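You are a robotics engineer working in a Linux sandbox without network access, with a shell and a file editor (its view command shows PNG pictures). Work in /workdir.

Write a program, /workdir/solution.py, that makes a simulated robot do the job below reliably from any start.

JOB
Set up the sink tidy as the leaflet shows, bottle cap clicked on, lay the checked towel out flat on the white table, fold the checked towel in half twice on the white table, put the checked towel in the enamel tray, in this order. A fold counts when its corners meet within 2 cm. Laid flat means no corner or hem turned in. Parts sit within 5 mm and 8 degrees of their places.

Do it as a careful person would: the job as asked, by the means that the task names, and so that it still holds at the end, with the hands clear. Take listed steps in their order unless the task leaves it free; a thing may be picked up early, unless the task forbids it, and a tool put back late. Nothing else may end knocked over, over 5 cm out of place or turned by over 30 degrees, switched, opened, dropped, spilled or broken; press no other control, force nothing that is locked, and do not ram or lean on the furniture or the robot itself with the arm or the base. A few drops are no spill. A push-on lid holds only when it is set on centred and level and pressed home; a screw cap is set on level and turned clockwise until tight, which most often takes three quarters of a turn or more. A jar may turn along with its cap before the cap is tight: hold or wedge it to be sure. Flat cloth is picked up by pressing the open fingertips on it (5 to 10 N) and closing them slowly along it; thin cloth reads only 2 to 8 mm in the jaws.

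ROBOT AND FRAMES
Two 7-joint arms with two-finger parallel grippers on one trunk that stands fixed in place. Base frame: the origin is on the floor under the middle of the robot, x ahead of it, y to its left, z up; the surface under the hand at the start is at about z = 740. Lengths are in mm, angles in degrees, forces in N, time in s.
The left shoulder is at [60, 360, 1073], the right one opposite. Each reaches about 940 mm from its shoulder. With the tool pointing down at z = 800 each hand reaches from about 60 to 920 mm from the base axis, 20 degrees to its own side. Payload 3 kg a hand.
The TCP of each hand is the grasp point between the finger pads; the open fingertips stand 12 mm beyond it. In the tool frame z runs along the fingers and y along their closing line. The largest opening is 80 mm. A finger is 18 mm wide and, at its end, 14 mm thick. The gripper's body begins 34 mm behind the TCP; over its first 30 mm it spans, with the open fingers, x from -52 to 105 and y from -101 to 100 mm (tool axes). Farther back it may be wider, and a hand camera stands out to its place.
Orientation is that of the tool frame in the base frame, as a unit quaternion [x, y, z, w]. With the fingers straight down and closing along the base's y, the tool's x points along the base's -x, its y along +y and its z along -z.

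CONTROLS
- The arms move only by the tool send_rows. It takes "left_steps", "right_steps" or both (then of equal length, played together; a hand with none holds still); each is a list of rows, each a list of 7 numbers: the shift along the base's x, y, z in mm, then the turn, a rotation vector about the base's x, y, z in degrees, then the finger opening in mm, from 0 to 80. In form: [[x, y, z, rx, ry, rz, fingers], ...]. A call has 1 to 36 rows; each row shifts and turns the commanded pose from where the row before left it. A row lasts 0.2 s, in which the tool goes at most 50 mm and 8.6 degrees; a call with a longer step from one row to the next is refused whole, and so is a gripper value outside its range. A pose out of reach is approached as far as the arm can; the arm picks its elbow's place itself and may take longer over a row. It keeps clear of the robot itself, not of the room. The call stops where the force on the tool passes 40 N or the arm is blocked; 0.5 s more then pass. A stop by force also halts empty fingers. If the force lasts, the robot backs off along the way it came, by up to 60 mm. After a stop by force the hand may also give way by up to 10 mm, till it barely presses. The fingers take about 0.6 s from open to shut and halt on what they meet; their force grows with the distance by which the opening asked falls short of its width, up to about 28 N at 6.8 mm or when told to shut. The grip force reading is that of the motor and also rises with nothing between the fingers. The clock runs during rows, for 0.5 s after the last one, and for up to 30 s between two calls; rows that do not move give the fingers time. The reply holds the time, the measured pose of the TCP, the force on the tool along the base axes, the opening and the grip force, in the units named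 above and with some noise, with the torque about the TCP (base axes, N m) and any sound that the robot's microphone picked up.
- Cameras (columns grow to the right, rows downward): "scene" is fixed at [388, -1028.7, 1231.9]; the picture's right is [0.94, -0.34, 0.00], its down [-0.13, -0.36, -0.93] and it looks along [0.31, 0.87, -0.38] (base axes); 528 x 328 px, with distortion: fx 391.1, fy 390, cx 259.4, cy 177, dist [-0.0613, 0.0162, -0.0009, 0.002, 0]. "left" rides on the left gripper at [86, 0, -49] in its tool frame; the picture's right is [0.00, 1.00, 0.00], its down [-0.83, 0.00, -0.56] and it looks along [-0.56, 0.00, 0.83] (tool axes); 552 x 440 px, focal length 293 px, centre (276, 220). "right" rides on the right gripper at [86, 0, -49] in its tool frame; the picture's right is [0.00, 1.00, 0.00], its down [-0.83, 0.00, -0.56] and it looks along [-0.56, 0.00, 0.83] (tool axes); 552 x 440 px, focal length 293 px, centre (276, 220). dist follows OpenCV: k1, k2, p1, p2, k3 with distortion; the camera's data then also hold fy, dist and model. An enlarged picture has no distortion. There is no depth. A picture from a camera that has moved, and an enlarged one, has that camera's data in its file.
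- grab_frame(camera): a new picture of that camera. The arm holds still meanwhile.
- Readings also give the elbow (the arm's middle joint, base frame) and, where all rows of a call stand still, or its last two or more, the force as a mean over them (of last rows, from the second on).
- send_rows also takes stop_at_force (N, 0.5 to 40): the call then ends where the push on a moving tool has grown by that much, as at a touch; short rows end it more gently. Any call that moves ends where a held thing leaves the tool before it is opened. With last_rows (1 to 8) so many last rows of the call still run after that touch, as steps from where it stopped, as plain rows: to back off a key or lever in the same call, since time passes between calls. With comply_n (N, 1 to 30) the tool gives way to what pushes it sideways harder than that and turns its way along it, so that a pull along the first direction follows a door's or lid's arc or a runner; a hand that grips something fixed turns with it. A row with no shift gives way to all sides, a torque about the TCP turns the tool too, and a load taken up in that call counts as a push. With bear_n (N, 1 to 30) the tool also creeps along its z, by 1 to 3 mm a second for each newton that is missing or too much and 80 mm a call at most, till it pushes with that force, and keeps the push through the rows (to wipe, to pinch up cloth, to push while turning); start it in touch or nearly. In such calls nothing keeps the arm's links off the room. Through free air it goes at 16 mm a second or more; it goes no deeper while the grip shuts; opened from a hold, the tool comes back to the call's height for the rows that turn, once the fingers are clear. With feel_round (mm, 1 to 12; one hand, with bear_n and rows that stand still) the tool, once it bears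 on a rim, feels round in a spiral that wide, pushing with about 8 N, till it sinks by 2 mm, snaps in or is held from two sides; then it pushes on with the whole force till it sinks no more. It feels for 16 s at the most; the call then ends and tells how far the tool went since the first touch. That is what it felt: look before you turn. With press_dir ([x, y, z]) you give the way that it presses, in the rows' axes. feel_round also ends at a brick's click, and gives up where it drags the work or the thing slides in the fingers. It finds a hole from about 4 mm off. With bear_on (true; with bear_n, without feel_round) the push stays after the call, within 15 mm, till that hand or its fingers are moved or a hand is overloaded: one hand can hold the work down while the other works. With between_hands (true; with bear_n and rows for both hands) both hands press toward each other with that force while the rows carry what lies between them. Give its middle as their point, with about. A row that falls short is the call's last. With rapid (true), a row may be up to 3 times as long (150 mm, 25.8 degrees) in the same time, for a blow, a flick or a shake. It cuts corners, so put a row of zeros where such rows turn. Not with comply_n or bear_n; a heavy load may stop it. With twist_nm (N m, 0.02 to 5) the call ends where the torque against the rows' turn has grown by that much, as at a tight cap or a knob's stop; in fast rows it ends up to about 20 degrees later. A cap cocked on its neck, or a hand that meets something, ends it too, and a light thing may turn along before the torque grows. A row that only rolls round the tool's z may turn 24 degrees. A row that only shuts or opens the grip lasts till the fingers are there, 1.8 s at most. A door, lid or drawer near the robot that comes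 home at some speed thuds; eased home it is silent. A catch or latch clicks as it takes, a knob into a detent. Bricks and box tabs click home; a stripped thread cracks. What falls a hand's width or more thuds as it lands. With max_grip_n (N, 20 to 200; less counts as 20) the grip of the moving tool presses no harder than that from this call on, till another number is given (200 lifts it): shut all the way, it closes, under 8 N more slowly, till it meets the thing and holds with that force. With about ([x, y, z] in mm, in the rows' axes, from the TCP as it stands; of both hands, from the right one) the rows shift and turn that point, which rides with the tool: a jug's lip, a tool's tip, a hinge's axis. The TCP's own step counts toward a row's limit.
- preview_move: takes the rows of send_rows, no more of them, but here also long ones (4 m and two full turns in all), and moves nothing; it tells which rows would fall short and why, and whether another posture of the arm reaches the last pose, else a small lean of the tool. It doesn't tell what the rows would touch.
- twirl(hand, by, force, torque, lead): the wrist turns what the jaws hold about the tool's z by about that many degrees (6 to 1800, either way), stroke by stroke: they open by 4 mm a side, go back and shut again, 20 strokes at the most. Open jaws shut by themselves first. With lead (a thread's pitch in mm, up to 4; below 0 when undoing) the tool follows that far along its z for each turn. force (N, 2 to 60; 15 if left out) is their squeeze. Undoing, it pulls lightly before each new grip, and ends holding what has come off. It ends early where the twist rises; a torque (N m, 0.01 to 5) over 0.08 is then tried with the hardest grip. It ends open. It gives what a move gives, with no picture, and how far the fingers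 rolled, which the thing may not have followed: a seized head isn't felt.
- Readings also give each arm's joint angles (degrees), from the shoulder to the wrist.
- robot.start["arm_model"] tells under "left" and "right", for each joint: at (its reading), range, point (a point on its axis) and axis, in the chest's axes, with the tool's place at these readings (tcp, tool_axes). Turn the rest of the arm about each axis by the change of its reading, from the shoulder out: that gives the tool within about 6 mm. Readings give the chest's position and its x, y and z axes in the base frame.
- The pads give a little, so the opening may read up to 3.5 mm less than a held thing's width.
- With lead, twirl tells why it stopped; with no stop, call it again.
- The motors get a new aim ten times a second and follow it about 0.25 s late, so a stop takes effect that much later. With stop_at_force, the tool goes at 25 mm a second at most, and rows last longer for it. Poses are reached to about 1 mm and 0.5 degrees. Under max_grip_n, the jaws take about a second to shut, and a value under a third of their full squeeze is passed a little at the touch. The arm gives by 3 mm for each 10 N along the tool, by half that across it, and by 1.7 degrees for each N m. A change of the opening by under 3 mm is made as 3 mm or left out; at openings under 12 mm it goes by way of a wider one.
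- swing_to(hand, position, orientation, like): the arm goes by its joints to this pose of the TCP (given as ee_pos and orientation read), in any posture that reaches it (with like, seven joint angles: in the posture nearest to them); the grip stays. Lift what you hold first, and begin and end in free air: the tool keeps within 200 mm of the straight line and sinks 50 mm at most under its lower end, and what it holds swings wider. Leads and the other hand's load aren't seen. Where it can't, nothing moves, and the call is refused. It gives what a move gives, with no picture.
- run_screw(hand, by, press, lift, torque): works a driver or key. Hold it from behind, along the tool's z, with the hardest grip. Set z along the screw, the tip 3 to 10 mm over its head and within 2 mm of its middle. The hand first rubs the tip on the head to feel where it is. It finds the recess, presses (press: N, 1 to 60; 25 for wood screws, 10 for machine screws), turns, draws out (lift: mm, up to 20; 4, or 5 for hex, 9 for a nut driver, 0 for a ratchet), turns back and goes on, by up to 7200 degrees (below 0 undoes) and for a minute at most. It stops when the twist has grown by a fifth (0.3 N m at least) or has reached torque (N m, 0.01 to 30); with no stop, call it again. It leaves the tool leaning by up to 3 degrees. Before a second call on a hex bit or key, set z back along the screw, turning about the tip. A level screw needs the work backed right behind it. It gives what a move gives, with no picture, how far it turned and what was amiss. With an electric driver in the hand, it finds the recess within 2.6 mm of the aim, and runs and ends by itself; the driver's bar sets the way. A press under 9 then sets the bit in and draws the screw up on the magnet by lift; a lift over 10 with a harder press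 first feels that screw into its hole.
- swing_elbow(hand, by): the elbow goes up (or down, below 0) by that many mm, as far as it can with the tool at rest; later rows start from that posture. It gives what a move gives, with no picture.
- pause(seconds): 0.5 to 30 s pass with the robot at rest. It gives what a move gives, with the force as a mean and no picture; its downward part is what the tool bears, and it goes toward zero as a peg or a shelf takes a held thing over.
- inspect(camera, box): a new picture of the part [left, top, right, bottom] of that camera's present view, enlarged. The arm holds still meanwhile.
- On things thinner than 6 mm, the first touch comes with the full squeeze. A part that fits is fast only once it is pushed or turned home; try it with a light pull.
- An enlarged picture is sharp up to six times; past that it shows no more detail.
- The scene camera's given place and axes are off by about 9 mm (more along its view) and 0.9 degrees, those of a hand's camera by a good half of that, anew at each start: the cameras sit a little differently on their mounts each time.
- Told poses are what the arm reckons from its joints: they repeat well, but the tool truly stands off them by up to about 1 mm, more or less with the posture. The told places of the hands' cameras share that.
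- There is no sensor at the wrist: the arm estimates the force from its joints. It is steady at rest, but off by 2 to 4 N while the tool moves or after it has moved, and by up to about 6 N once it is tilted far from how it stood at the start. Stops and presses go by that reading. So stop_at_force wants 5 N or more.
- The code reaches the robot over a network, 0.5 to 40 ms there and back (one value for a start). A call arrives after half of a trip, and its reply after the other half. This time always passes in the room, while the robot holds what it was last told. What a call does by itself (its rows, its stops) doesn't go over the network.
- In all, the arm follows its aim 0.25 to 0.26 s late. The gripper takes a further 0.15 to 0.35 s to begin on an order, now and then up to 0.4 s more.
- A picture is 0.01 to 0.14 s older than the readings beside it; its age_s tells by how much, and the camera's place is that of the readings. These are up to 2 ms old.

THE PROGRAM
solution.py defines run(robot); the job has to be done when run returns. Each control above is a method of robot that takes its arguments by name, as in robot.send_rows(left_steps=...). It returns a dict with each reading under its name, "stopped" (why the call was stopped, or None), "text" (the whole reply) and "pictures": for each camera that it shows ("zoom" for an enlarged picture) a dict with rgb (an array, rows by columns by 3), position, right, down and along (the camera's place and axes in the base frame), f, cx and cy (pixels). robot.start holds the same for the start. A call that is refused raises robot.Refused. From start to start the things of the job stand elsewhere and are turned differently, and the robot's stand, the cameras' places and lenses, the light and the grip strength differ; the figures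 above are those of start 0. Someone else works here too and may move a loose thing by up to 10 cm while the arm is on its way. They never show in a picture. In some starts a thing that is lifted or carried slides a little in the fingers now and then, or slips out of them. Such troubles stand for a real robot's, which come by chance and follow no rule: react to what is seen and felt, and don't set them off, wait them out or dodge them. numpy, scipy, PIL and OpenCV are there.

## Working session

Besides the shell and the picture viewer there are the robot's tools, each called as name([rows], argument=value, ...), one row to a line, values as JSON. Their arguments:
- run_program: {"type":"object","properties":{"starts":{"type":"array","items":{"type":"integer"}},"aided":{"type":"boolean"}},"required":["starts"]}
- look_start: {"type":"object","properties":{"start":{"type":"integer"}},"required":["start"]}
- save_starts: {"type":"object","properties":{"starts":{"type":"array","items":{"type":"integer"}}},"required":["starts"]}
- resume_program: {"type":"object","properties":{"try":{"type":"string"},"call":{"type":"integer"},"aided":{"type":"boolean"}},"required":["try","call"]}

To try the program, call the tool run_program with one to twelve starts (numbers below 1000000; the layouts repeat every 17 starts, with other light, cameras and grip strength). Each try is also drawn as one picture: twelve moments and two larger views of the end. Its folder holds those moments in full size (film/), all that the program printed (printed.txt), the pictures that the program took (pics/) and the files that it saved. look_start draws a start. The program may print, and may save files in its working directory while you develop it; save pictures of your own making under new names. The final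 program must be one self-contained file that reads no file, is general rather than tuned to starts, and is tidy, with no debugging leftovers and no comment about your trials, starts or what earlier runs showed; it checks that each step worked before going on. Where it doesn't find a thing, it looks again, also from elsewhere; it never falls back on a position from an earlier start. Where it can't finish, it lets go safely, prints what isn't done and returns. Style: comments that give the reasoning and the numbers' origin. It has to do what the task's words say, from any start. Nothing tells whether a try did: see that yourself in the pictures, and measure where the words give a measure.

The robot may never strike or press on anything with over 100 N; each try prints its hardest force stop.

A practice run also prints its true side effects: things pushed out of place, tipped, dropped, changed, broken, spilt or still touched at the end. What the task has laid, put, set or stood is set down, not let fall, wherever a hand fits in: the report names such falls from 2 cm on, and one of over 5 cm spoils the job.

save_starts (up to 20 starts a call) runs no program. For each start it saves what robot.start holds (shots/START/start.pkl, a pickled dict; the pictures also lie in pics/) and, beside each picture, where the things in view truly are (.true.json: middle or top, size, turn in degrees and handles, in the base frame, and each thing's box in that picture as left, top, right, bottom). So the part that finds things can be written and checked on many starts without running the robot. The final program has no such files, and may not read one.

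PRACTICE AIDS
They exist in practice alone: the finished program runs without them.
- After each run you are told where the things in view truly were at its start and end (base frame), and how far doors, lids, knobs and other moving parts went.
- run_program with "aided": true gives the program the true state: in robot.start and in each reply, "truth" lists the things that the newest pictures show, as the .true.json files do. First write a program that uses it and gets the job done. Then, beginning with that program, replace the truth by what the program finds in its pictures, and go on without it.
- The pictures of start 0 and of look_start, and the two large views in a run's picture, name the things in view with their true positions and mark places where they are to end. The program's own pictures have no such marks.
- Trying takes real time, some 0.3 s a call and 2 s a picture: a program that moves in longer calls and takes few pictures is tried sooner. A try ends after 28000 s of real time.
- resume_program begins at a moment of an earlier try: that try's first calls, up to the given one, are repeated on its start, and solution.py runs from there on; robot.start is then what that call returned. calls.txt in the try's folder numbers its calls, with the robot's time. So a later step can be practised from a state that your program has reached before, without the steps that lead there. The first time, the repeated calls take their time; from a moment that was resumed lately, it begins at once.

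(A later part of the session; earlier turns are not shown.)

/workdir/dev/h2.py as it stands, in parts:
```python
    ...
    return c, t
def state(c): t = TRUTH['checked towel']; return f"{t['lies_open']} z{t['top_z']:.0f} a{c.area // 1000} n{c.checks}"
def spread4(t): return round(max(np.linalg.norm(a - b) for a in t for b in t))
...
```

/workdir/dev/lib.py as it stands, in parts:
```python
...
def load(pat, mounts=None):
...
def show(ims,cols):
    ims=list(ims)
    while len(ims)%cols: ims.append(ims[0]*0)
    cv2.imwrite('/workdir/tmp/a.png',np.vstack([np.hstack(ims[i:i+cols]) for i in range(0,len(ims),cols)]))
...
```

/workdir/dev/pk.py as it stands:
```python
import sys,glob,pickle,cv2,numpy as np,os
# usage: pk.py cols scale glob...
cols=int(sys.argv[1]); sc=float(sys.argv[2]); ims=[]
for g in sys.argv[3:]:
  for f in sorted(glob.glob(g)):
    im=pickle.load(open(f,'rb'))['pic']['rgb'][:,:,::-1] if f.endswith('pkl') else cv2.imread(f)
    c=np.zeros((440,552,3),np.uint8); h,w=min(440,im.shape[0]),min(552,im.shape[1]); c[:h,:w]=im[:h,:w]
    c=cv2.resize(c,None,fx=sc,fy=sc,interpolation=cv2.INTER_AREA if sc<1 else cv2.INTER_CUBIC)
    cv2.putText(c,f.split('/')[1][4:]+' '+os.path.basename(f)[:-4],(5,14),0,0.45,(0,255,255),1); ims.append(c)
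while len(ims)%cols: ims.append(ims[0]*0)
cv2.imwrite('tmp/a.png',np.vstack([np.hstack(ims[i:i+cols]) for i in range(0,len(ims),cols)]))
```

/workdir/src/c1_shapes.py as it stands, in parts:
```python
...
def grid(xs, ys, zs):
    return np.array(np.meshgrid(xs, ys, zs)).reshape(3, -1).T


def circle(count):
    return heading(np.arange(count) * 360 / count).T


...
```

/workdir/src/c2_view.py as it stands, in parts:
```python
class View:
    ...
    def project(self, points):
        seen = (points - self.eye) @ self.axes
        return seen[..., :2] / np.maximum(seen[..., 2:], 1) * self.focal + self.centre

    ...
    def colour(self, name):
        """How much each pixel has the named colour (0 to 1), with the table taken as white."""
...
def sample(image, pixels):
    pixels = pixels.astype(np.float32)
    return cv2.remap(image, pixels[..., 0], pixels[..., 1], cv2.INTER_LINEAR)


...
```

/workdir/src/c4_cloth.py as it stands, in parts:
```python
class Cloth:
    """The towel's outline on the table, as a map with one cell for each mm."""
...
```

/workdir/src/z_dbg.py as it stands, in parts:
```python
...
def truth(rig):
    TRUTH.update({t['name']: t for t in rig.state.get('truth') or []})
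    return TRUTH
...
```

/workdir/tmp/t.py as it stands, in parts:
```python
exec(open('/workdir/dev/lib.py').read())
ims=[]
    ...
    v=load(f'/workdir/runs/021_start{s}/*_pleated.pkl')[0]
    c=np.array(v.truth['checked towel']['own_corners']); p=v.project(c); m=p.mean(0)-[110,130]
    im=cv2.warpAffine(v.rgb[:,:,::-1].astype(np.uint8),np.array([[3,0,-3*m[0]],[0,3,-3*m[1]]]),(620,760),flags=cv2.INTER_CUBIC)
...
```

View /workdir/tmp/a.png

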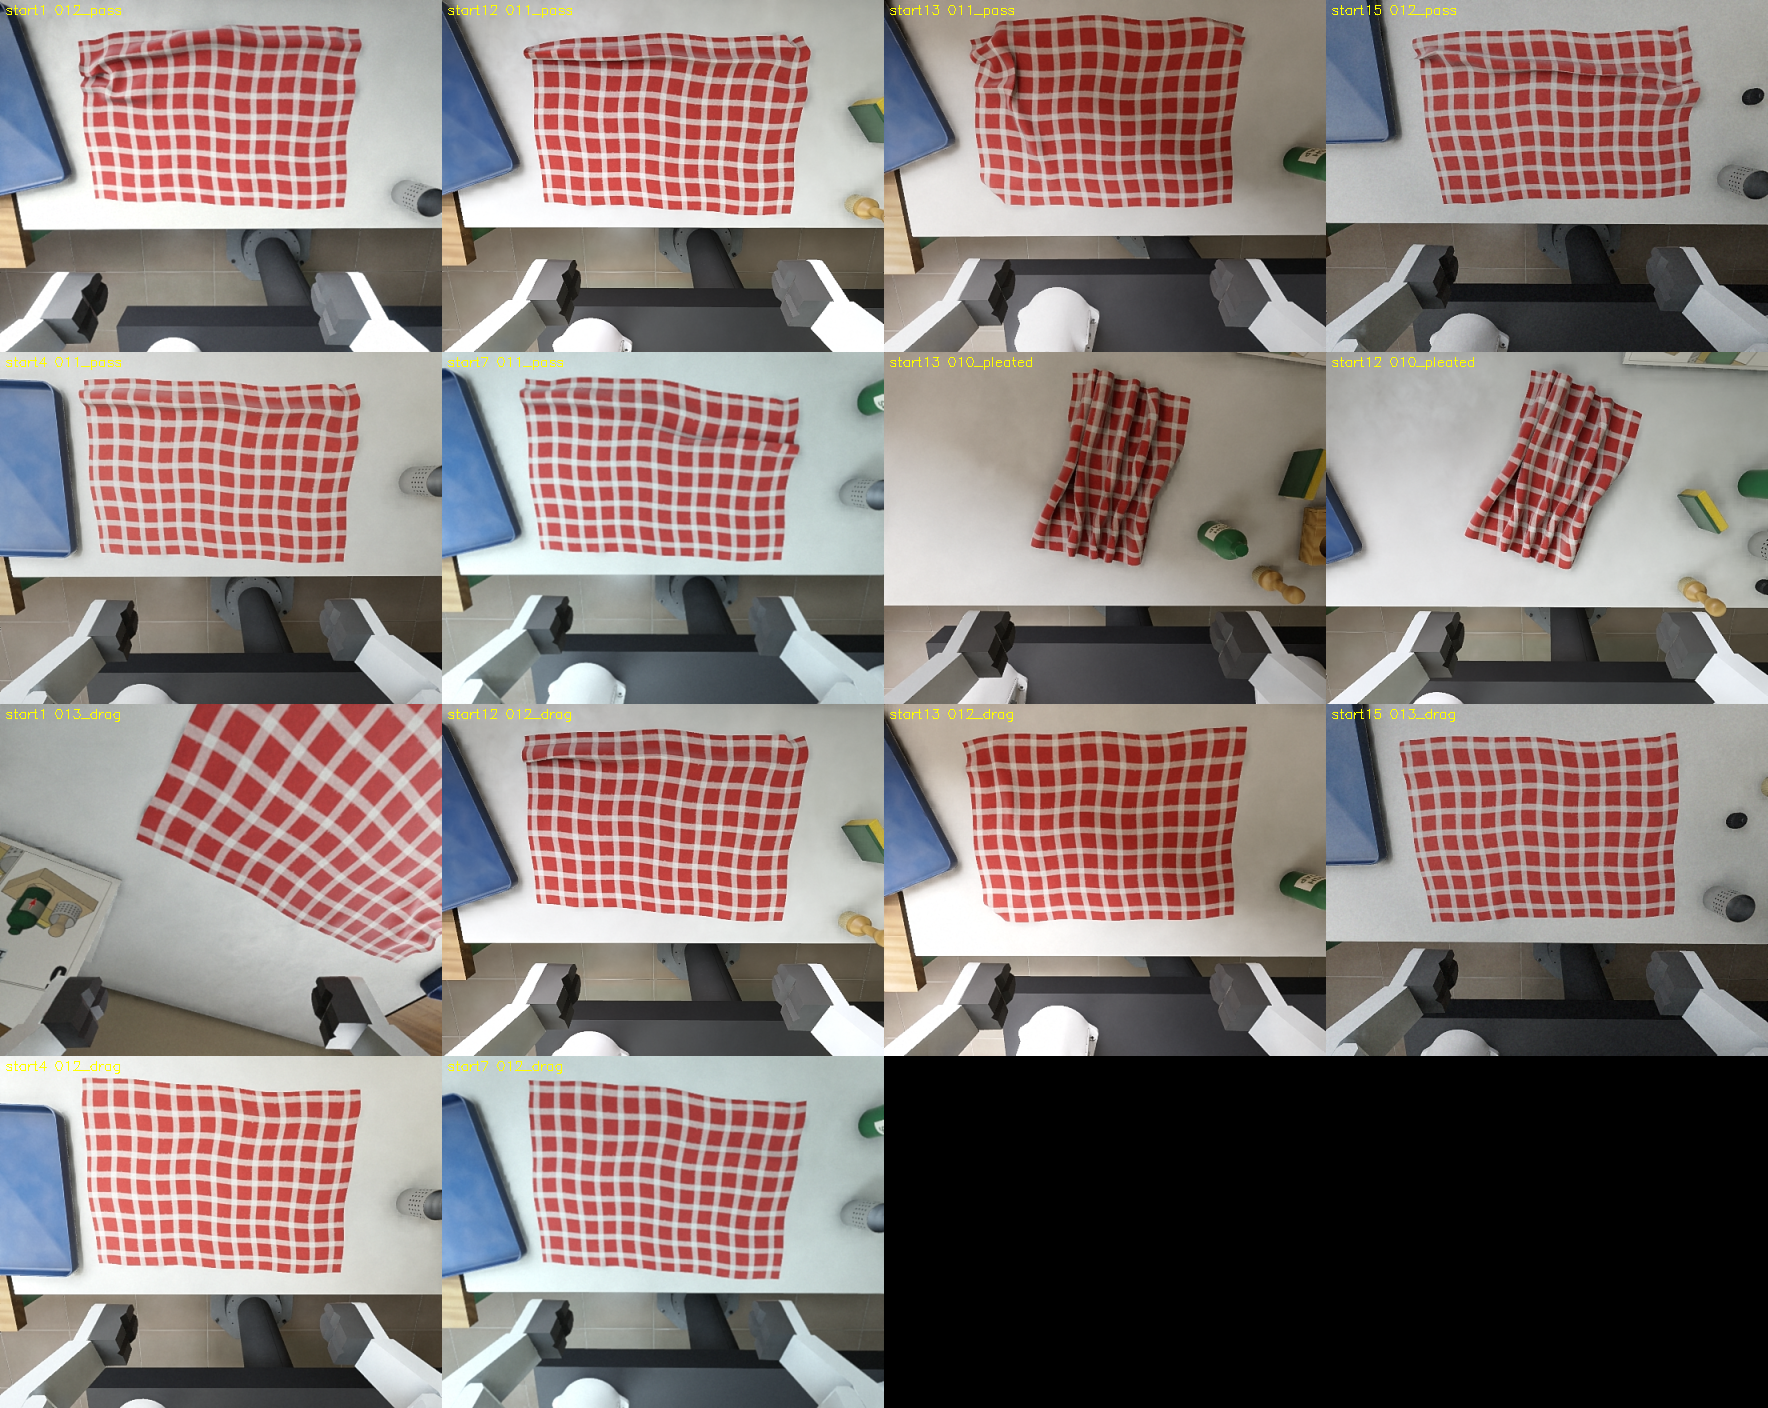

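```bash
cd /workdir; cat > tmp/q.py <<'E'
exec(open('dev/lib.py').read())
ims=[]
for f in ['023_start12/*_pass','023_start12/*_drag','023_start13/*_pass','023_start13/*_drag','023_start1/*_pass','022_start1/*_drag','022_start7/*_drag','022_start15/*_drag','022_start4/*_drag']:
    for v in load(f'runs/{f}.pkl')[-1:]:
        t=np.array(v.truth['checked towel']['own_corners'],float); p=v.project(t); c=p[3]+[15,-25]-55; z=3.5
        im=cv2.warpAffine(np.ascontiguousarray(v.rgb[:,:,::-1]).astype(np.uint8),np.array([[z,0,-c[0]*z],[0,z,-c[1]*z]]),(385,385),flags=cv2.INTER_CUBIC)
        cv2.circle(im,tuple(((p[3]-c)*z).astype(int)),3,(255,0,0),-1); cv2.putText(im,f,(5,14),0,0.45,(0,0,0),1); ims.append(im)
show(ims,5)
E
python3 tmp/q.py; grep -h -E "towel (pass|drag)" runs/023_start12/log.txt runs/022_start{1,7,15,4}/log.txt | cut -c1-130
```

```text
  [101] towel pass [[388, -73, 741], [725, -59, 741], [709, 434, 741], [413, 439, 741]] 770.0 0.92
  [137] towel drag [[408, -65, 741], [760, -68, 741], [762, 434, 741], [446, 447, 741]] 758.0 0.96
  [133] towel pass [[472, -36, 741], [795, -11, 741], [780, 480, 741], [470, 477, 743]] 764.0 0.92
  [162] towel drag [[463, -34, 741], [806, 15, 741], [727, 507, 741], [411, 481, 742]] 760.0 0.98
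  [196] towel drag [[492, -30, 741], [839, 19, 741], [760, 515, 741], [442, 486, 742]] 758.0 0.98
  [100] towel pass [[400, -79, 743], [723, -69, 741], [742, 418, 741], [453, 415, 741]] 762.0 0.85
  [126] towel drag [[357, -80, 744], [710, -76, 741], [721, 425, 741], [408, 422, 741]] 761.0 0.93
  [158] towel drag [[397, -82, 743], [752, -84, 741], [764, 427, 741], [452, 425, 741]] 757.0 0.98
  [132] towel pass [[400, -74, 741], [737, -63, 741], [739, 423, 741], [444, 402, 741]] 761.0 0.96
  [165] towel drag [[415, -83, 741], [767, -75, 741], [769, 428, 741], [446, 399, 741]] 753.0 1.0
  [102] towel pass [[450, -87, 741], [778, -80, 741], [810, 414, 741], [492, 405, 741]] 766.0 0.93
  [138] towel drag [[448, -71, 741], [802, -90, 741], [852, 413, 741], [518, 418, 741]] 748.0 0.98
```

View /workdir/tmp/a.png

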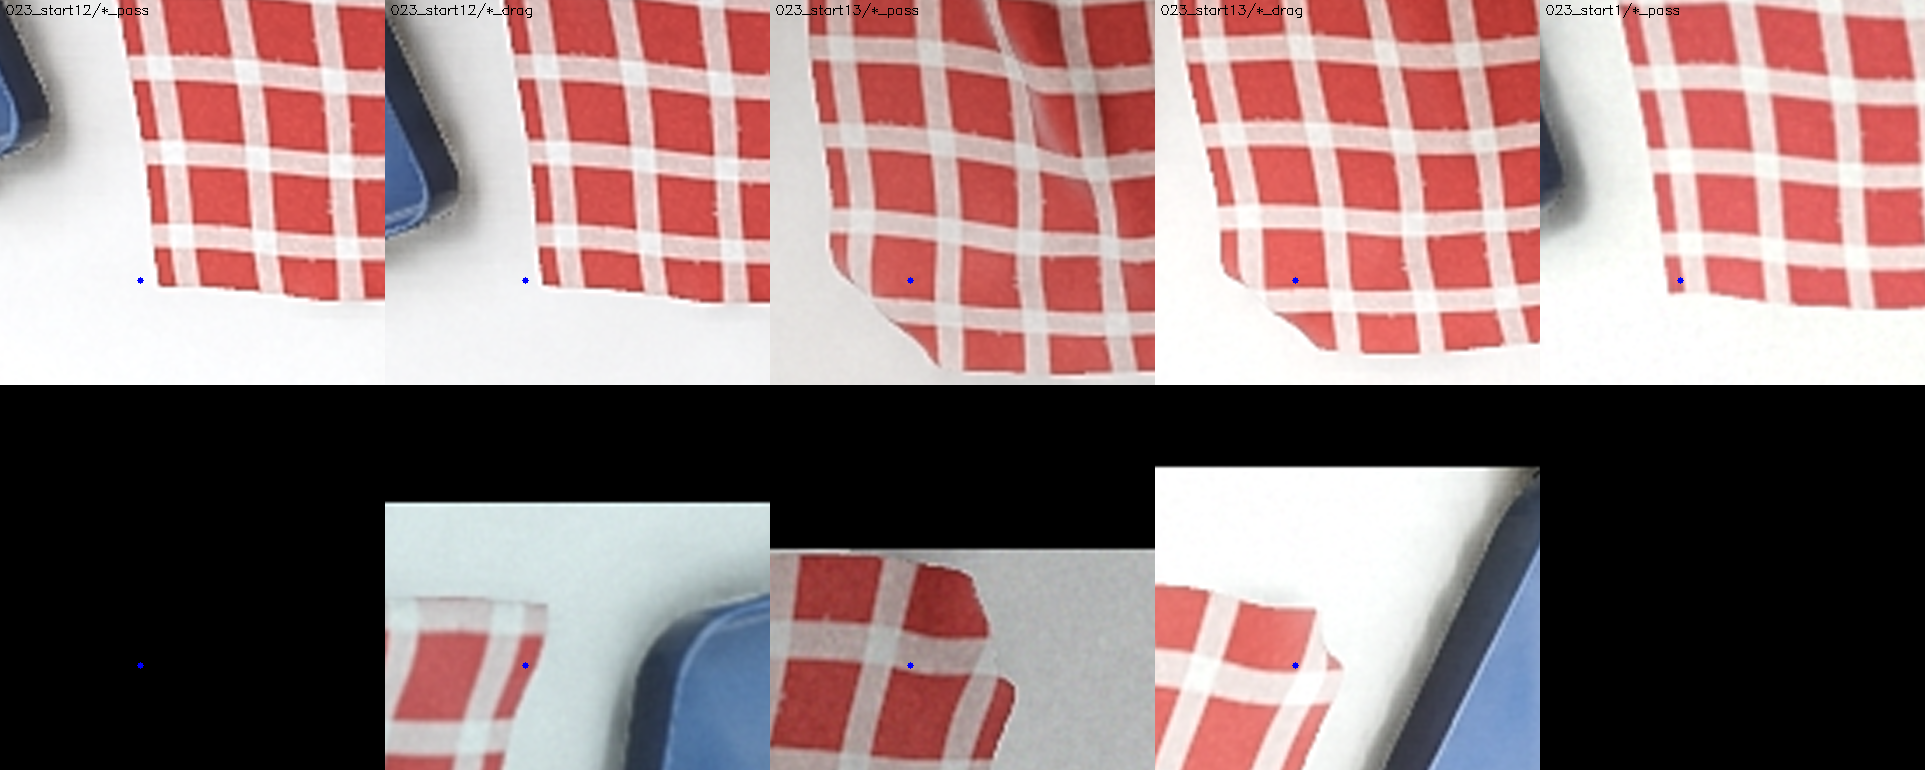

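```bash
cd /workdir; cat dev/p1.py; head -c 2500 runs/007_start3/printed.txt
```

```text
def trial(rig, h, xy, yaw, opening, press, tag, grip=20, after=None):
    rig.grip[h] = opening
    rig.move({h: pose(xy, 830, yaw)}, {h: pose(xy, 790, yaw), 'step': 13})
    zero = rig.force(h)[2]
    rig.go(h, pose(xy, 757, yaw), 11)
    for k in range(12):
        lack = press - (rig.force(h)[2] - zero)
        if lack < 0.5: break
        rig.shift([h], (0, 0, -np.clip((lack + 1) / 3.3, 0.7, 3)))
    z = rig.aim[h][2]; f = rig.force(h)[2] - zero
    rig.jaws([h], [0], max_grip_n=grip); w0 = rig.width(h)
    rig.shift([h], (0, 0, 45), 12, max_grip_n=200); w = rig.width(h)
    snap(rig, h, tag)
    print(tag, 'z', round(z, 1), 'f', round(f, 1), 'w', w0, w)
    rig.go(h, pose(xy, z + 1, yaw), 10); rig.jaws([h], [opening]); rig.shift([h], (0, 0, 70))
def run(robot):
    rig = Rig(robot); h = 'right'
    rig.go('left', pose((480, 450), 1080, 0))
    rig.move({h: pose((450, -50), 1000, 90)})
    trial(rig, h, (380, 55), 90, 40, 14, 'along40_14')
    trial(rig, h, (600, 65), 90, 70, 7, 'along70_7')
    trial(rig, h, (490, 60), 90, 70, 20, 'along70_20')
    rig.go(h, pose((450, 50), 880, 0))
    trial(rig, h, (430, 35), 0, 40, 8, 'across40_8')
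    trial(rig, h, (550, 48), 0, 60, 14, 'across60_14')
    rig.go(h, pose((400, 150), 880, 90))
    trial(rig, h, (335, 150), 90, 40, 14, 'nearacross40_14')
    rig.go(h, pose((500, 150), 1080, 45)); snap(rig, h, 'end')
{'stopped': None, 'text': 'left hand would fall short: row 4 (row 4: the arm would meet the other arm; short by 23.0 mm and 7.0 degrees; another posture of the arm reaches the last pose)\nright hand would fall short: row 4 (row 4: the arm would meet the other arm; short by 22.0 mm and 5.0 degrees; another posture of the arm reaches the last pose)', 'left hand would fall short': 'row 4 (row 4: the arm would meet the other arm; short by 23.0 mm and 7.0 degrees; another posture of the arm reaches the last pose)', 'right hand would fall short': 'row 4 (row 4: the arm would meet the other arm; short by 22.0 mm and 5.0 degrees; another posture of the arm reaches the last pose)', 'pictures': {}}
480 50 135 -90 | left hand would fall short: row 4 (row 4: the arm would meet the other arm; short by 23.0 mm and 7.0 degrees; another posture of the arm reaches the last pose) / right hand would fall short: row 4 (row 4: the arm would meet the other arm; short by 22.0 mm and 5.0 degrees; another posture of the arm reaches the last pose)
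480 50 135 -60 | every row is in reach
480 50 135 -45 | every row is in reach
480 50 135 -30 | every row is in reach
480 50 135 0 | every row is in reach
480 50 135 30 | every row is in reach
480 50 135 45 | every row is in reach
480 50 135 60 | left hand would fall short: row 4 (row 4: the arm would meet the other arm; short by 28.0 mm and 5.0 degrees; another posture of the arm reaches the last pose)
480 50 135 90 | left hand would fall short: row 4 (row 4: the arm would meet the other arm; short by 8.0 mm and 2.0 degrees; another posture of the arm reaches the last pose) / right hand would fall short: row 4 (row 4: the arm would meet the other arm; short by 20.0 mm and 5.0 degrees; another posture of the arm reaches the last pose)
480 50 220 -90 | every row is in reach
480 50 220 -60 | every row is in reach
480 50 220 -45 | every row is in reach
480 50 220 -30 | every row is in reach
480 50 220 0 | every row is in reach
480 50 220 30 | every row is in reach
480 50 220 45 | every row is in reach
480 50 220 60 | every row is in reach
480 50 220 90 | left hand would fall short: row 4 (row 4: the arm would meet the other arm; short by 40.0 mm and 11.0 degrees; another posture of the arm reaches the last pose)
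480 50 300 -90 | every row is in reach
480 50 300 -60 | every row is in reach
480 50 300 -45 | every row is in reach
480 50 300 -30 | every row is in reach
480 50 300 0 | every row is in reach
480 50 300 30 | every row is in reach
480
```

```bash
cd /workdir; cat > tmp/q.py <<'E'
exec(open('dev/lib.py').read())
import matplotlib; matplotlib.use('Agg'); import matplotlib.pyplot as plt
def checks(v):
    cells=np.dstack([*(np.indices(Cloth.SHAPE)+Cloth.ORIGIN[:,None,None]),np.full(Cloth.SHAPE,742)])
    c=Cloth(v); red=((sample(v.colour('red'),v.project(cells))>0.5)&(c.mask>0)).astype(np.uint8)
    red=cv2.morphologyEx(red,cv2.MORPH_OPEN,np.ones((3,3),np.uint8))
    n,l,st,ce=cv2.connectedComponentsWithStats(red)
    return c,ce[1:,::-1]+Cloth.ORIGIN,st[1:,4]
fig,ax=plt.subplots(1,1,figsize=(15,10.5)); ref=None
for f in ['023_start4/012','023_start7/012','023_start15/013','022_start0/013','022_start0/012','022_start13/013','023_start13/012']:
    v=load(f'runs/{f}_drag.pkl')[0]; c,p,a=checks(v)
    q=(p-c.middle)@np.c_[c.ahead,c.left]
    if ref is None: ref=q
    for it in range(20):
        d=np.linalg.norm(q[:,None]-ref[None],axis=2); j=d.argmin(1); m=d.min(1)<15
        A=q[m]-q[m].mean(0); B=ref[j[m]]-ref[j[m]].mean(0); th=np.arctan2((A[:,0]*B[:,1]-A[:,1]*B[:,0]).sum(),(A*B).sum())
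        q=(q-q[m].mean(0))@np.array([[np.cos(th),np.sin(th)],[-np.sin(th),np.cos(th)]])+ref[j[m]].mean(0)
    print(f,len(p),np.sqrt((d.min(1)**2).mean()).round(1))
    ax.plot(-q[:,1],q[:,0],'.',label=f,ms=7)
ax.set_aspect(1); ax.grid(); ax.legend(fontsize=7); plt.tight_layout(); plt.savefig('tmp/a.png',dpi=80)
E
python3 tmp/q.py
```

```text
Traceback (most recent call last):
  File "/workdir/tmp/q.py", line 2, in <module>
    import matplotlib; matplotlib.use('Agg'); import matplotlib.pyplot as plt
    ^^^^^^^^^^^^^^^^^
ModuleNotFoundError: No module named 'matplotlib'
```

View /workdir/tmp/a.png

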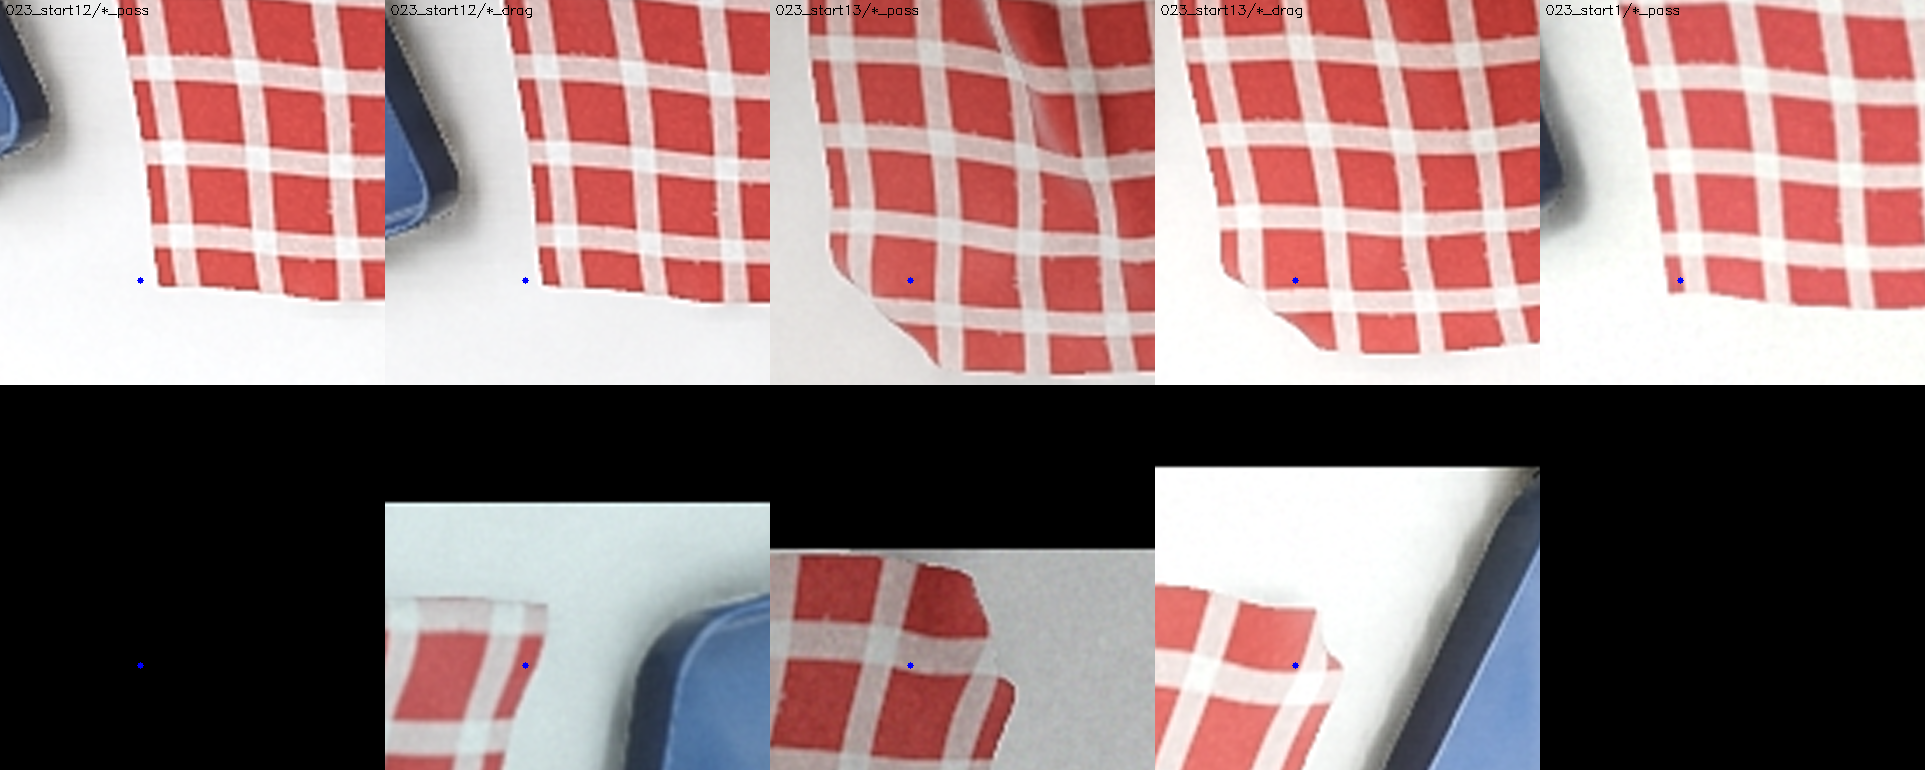

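```bash
cd /workdir; python3 - <<'E'
s=open('tmp/q.py').read()
s=s.replace("import matplotlib; matplotlib.use('Agg'); import matplotlib.pyplot as plt\n","").replace("fig,ax=plt.subplots(1,1,figsize=(15,10.5)); ref=None","im=np.full((800,1150,3),255,np.uint8); ref=None; cols=iter([(0,0,0),(0,0,255),(0,160,0),(255,0,0),(255,180,0),(0,160,255),(200,0,200)])")
s=s.replace("    ax.plot(-q[:,1],q[:,0],'.',label=f,ms=7)","    col=next(cols)\n    for a in q: cv2.circle(im,(int(575-2*a[1]),int(400-2*a[0])),2,col,-1)")
s=s[:s.index("ax.set_aspect")]+"cv2.imwrite('tmp/a.png',im)\n"
open('tmp/q.py','w').write(s)
E
python3 tmp/q.py
```

```text
023_start4/012 140 0.0
023_start7/012 140 2.6
023_start15/013 140 3.0
022_start0/013 139 2.6
022_start0/012 139 2.8
022_start13/013 139 5.3
023_start13/012 139 4.7
```

View /workdir/tmp/a.png

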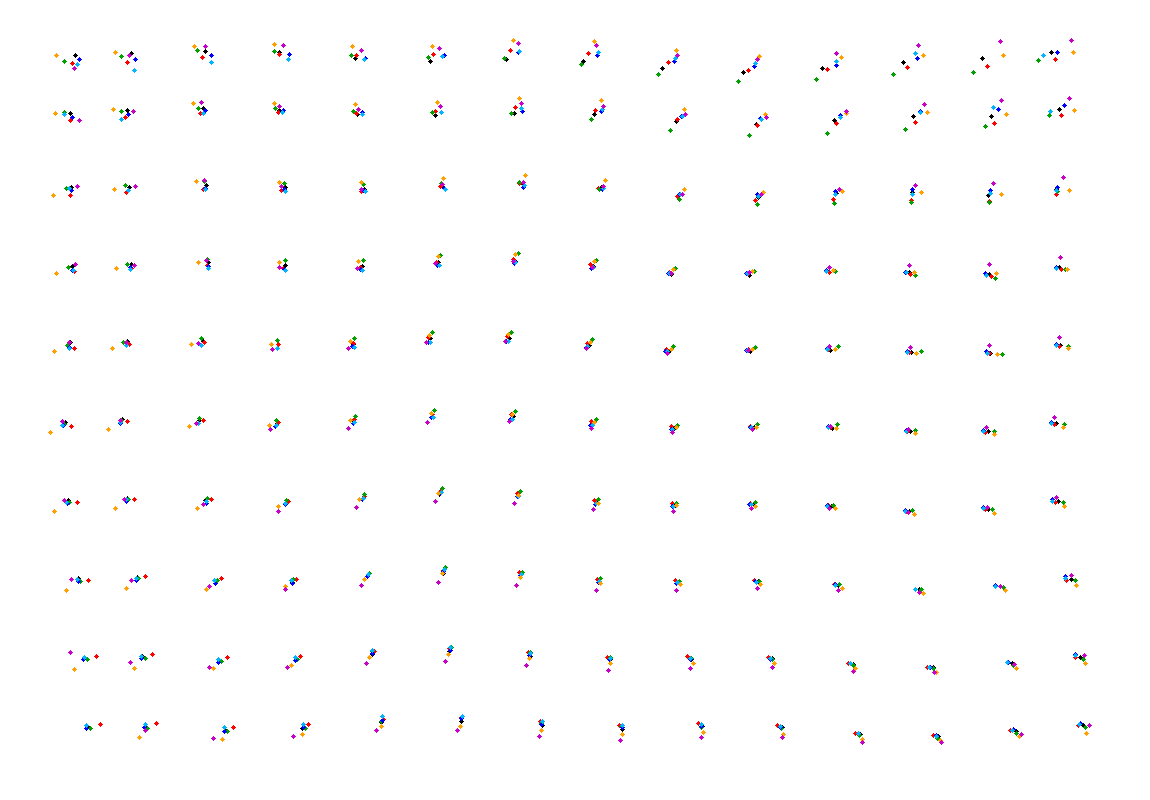

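```bash
cd /workdir; python3 dev/pk.py 3 1 'runs/023_start7/*_fold1.pkl' 'runs/023_start7/*_adjusted.pkl' 'runs/023_start4/*_fold1.pkl' 'runs/023_start12/*_fold1.pkl' 'runs/023_start15/*_fold1.pkl'
```

```text
(no output)
```

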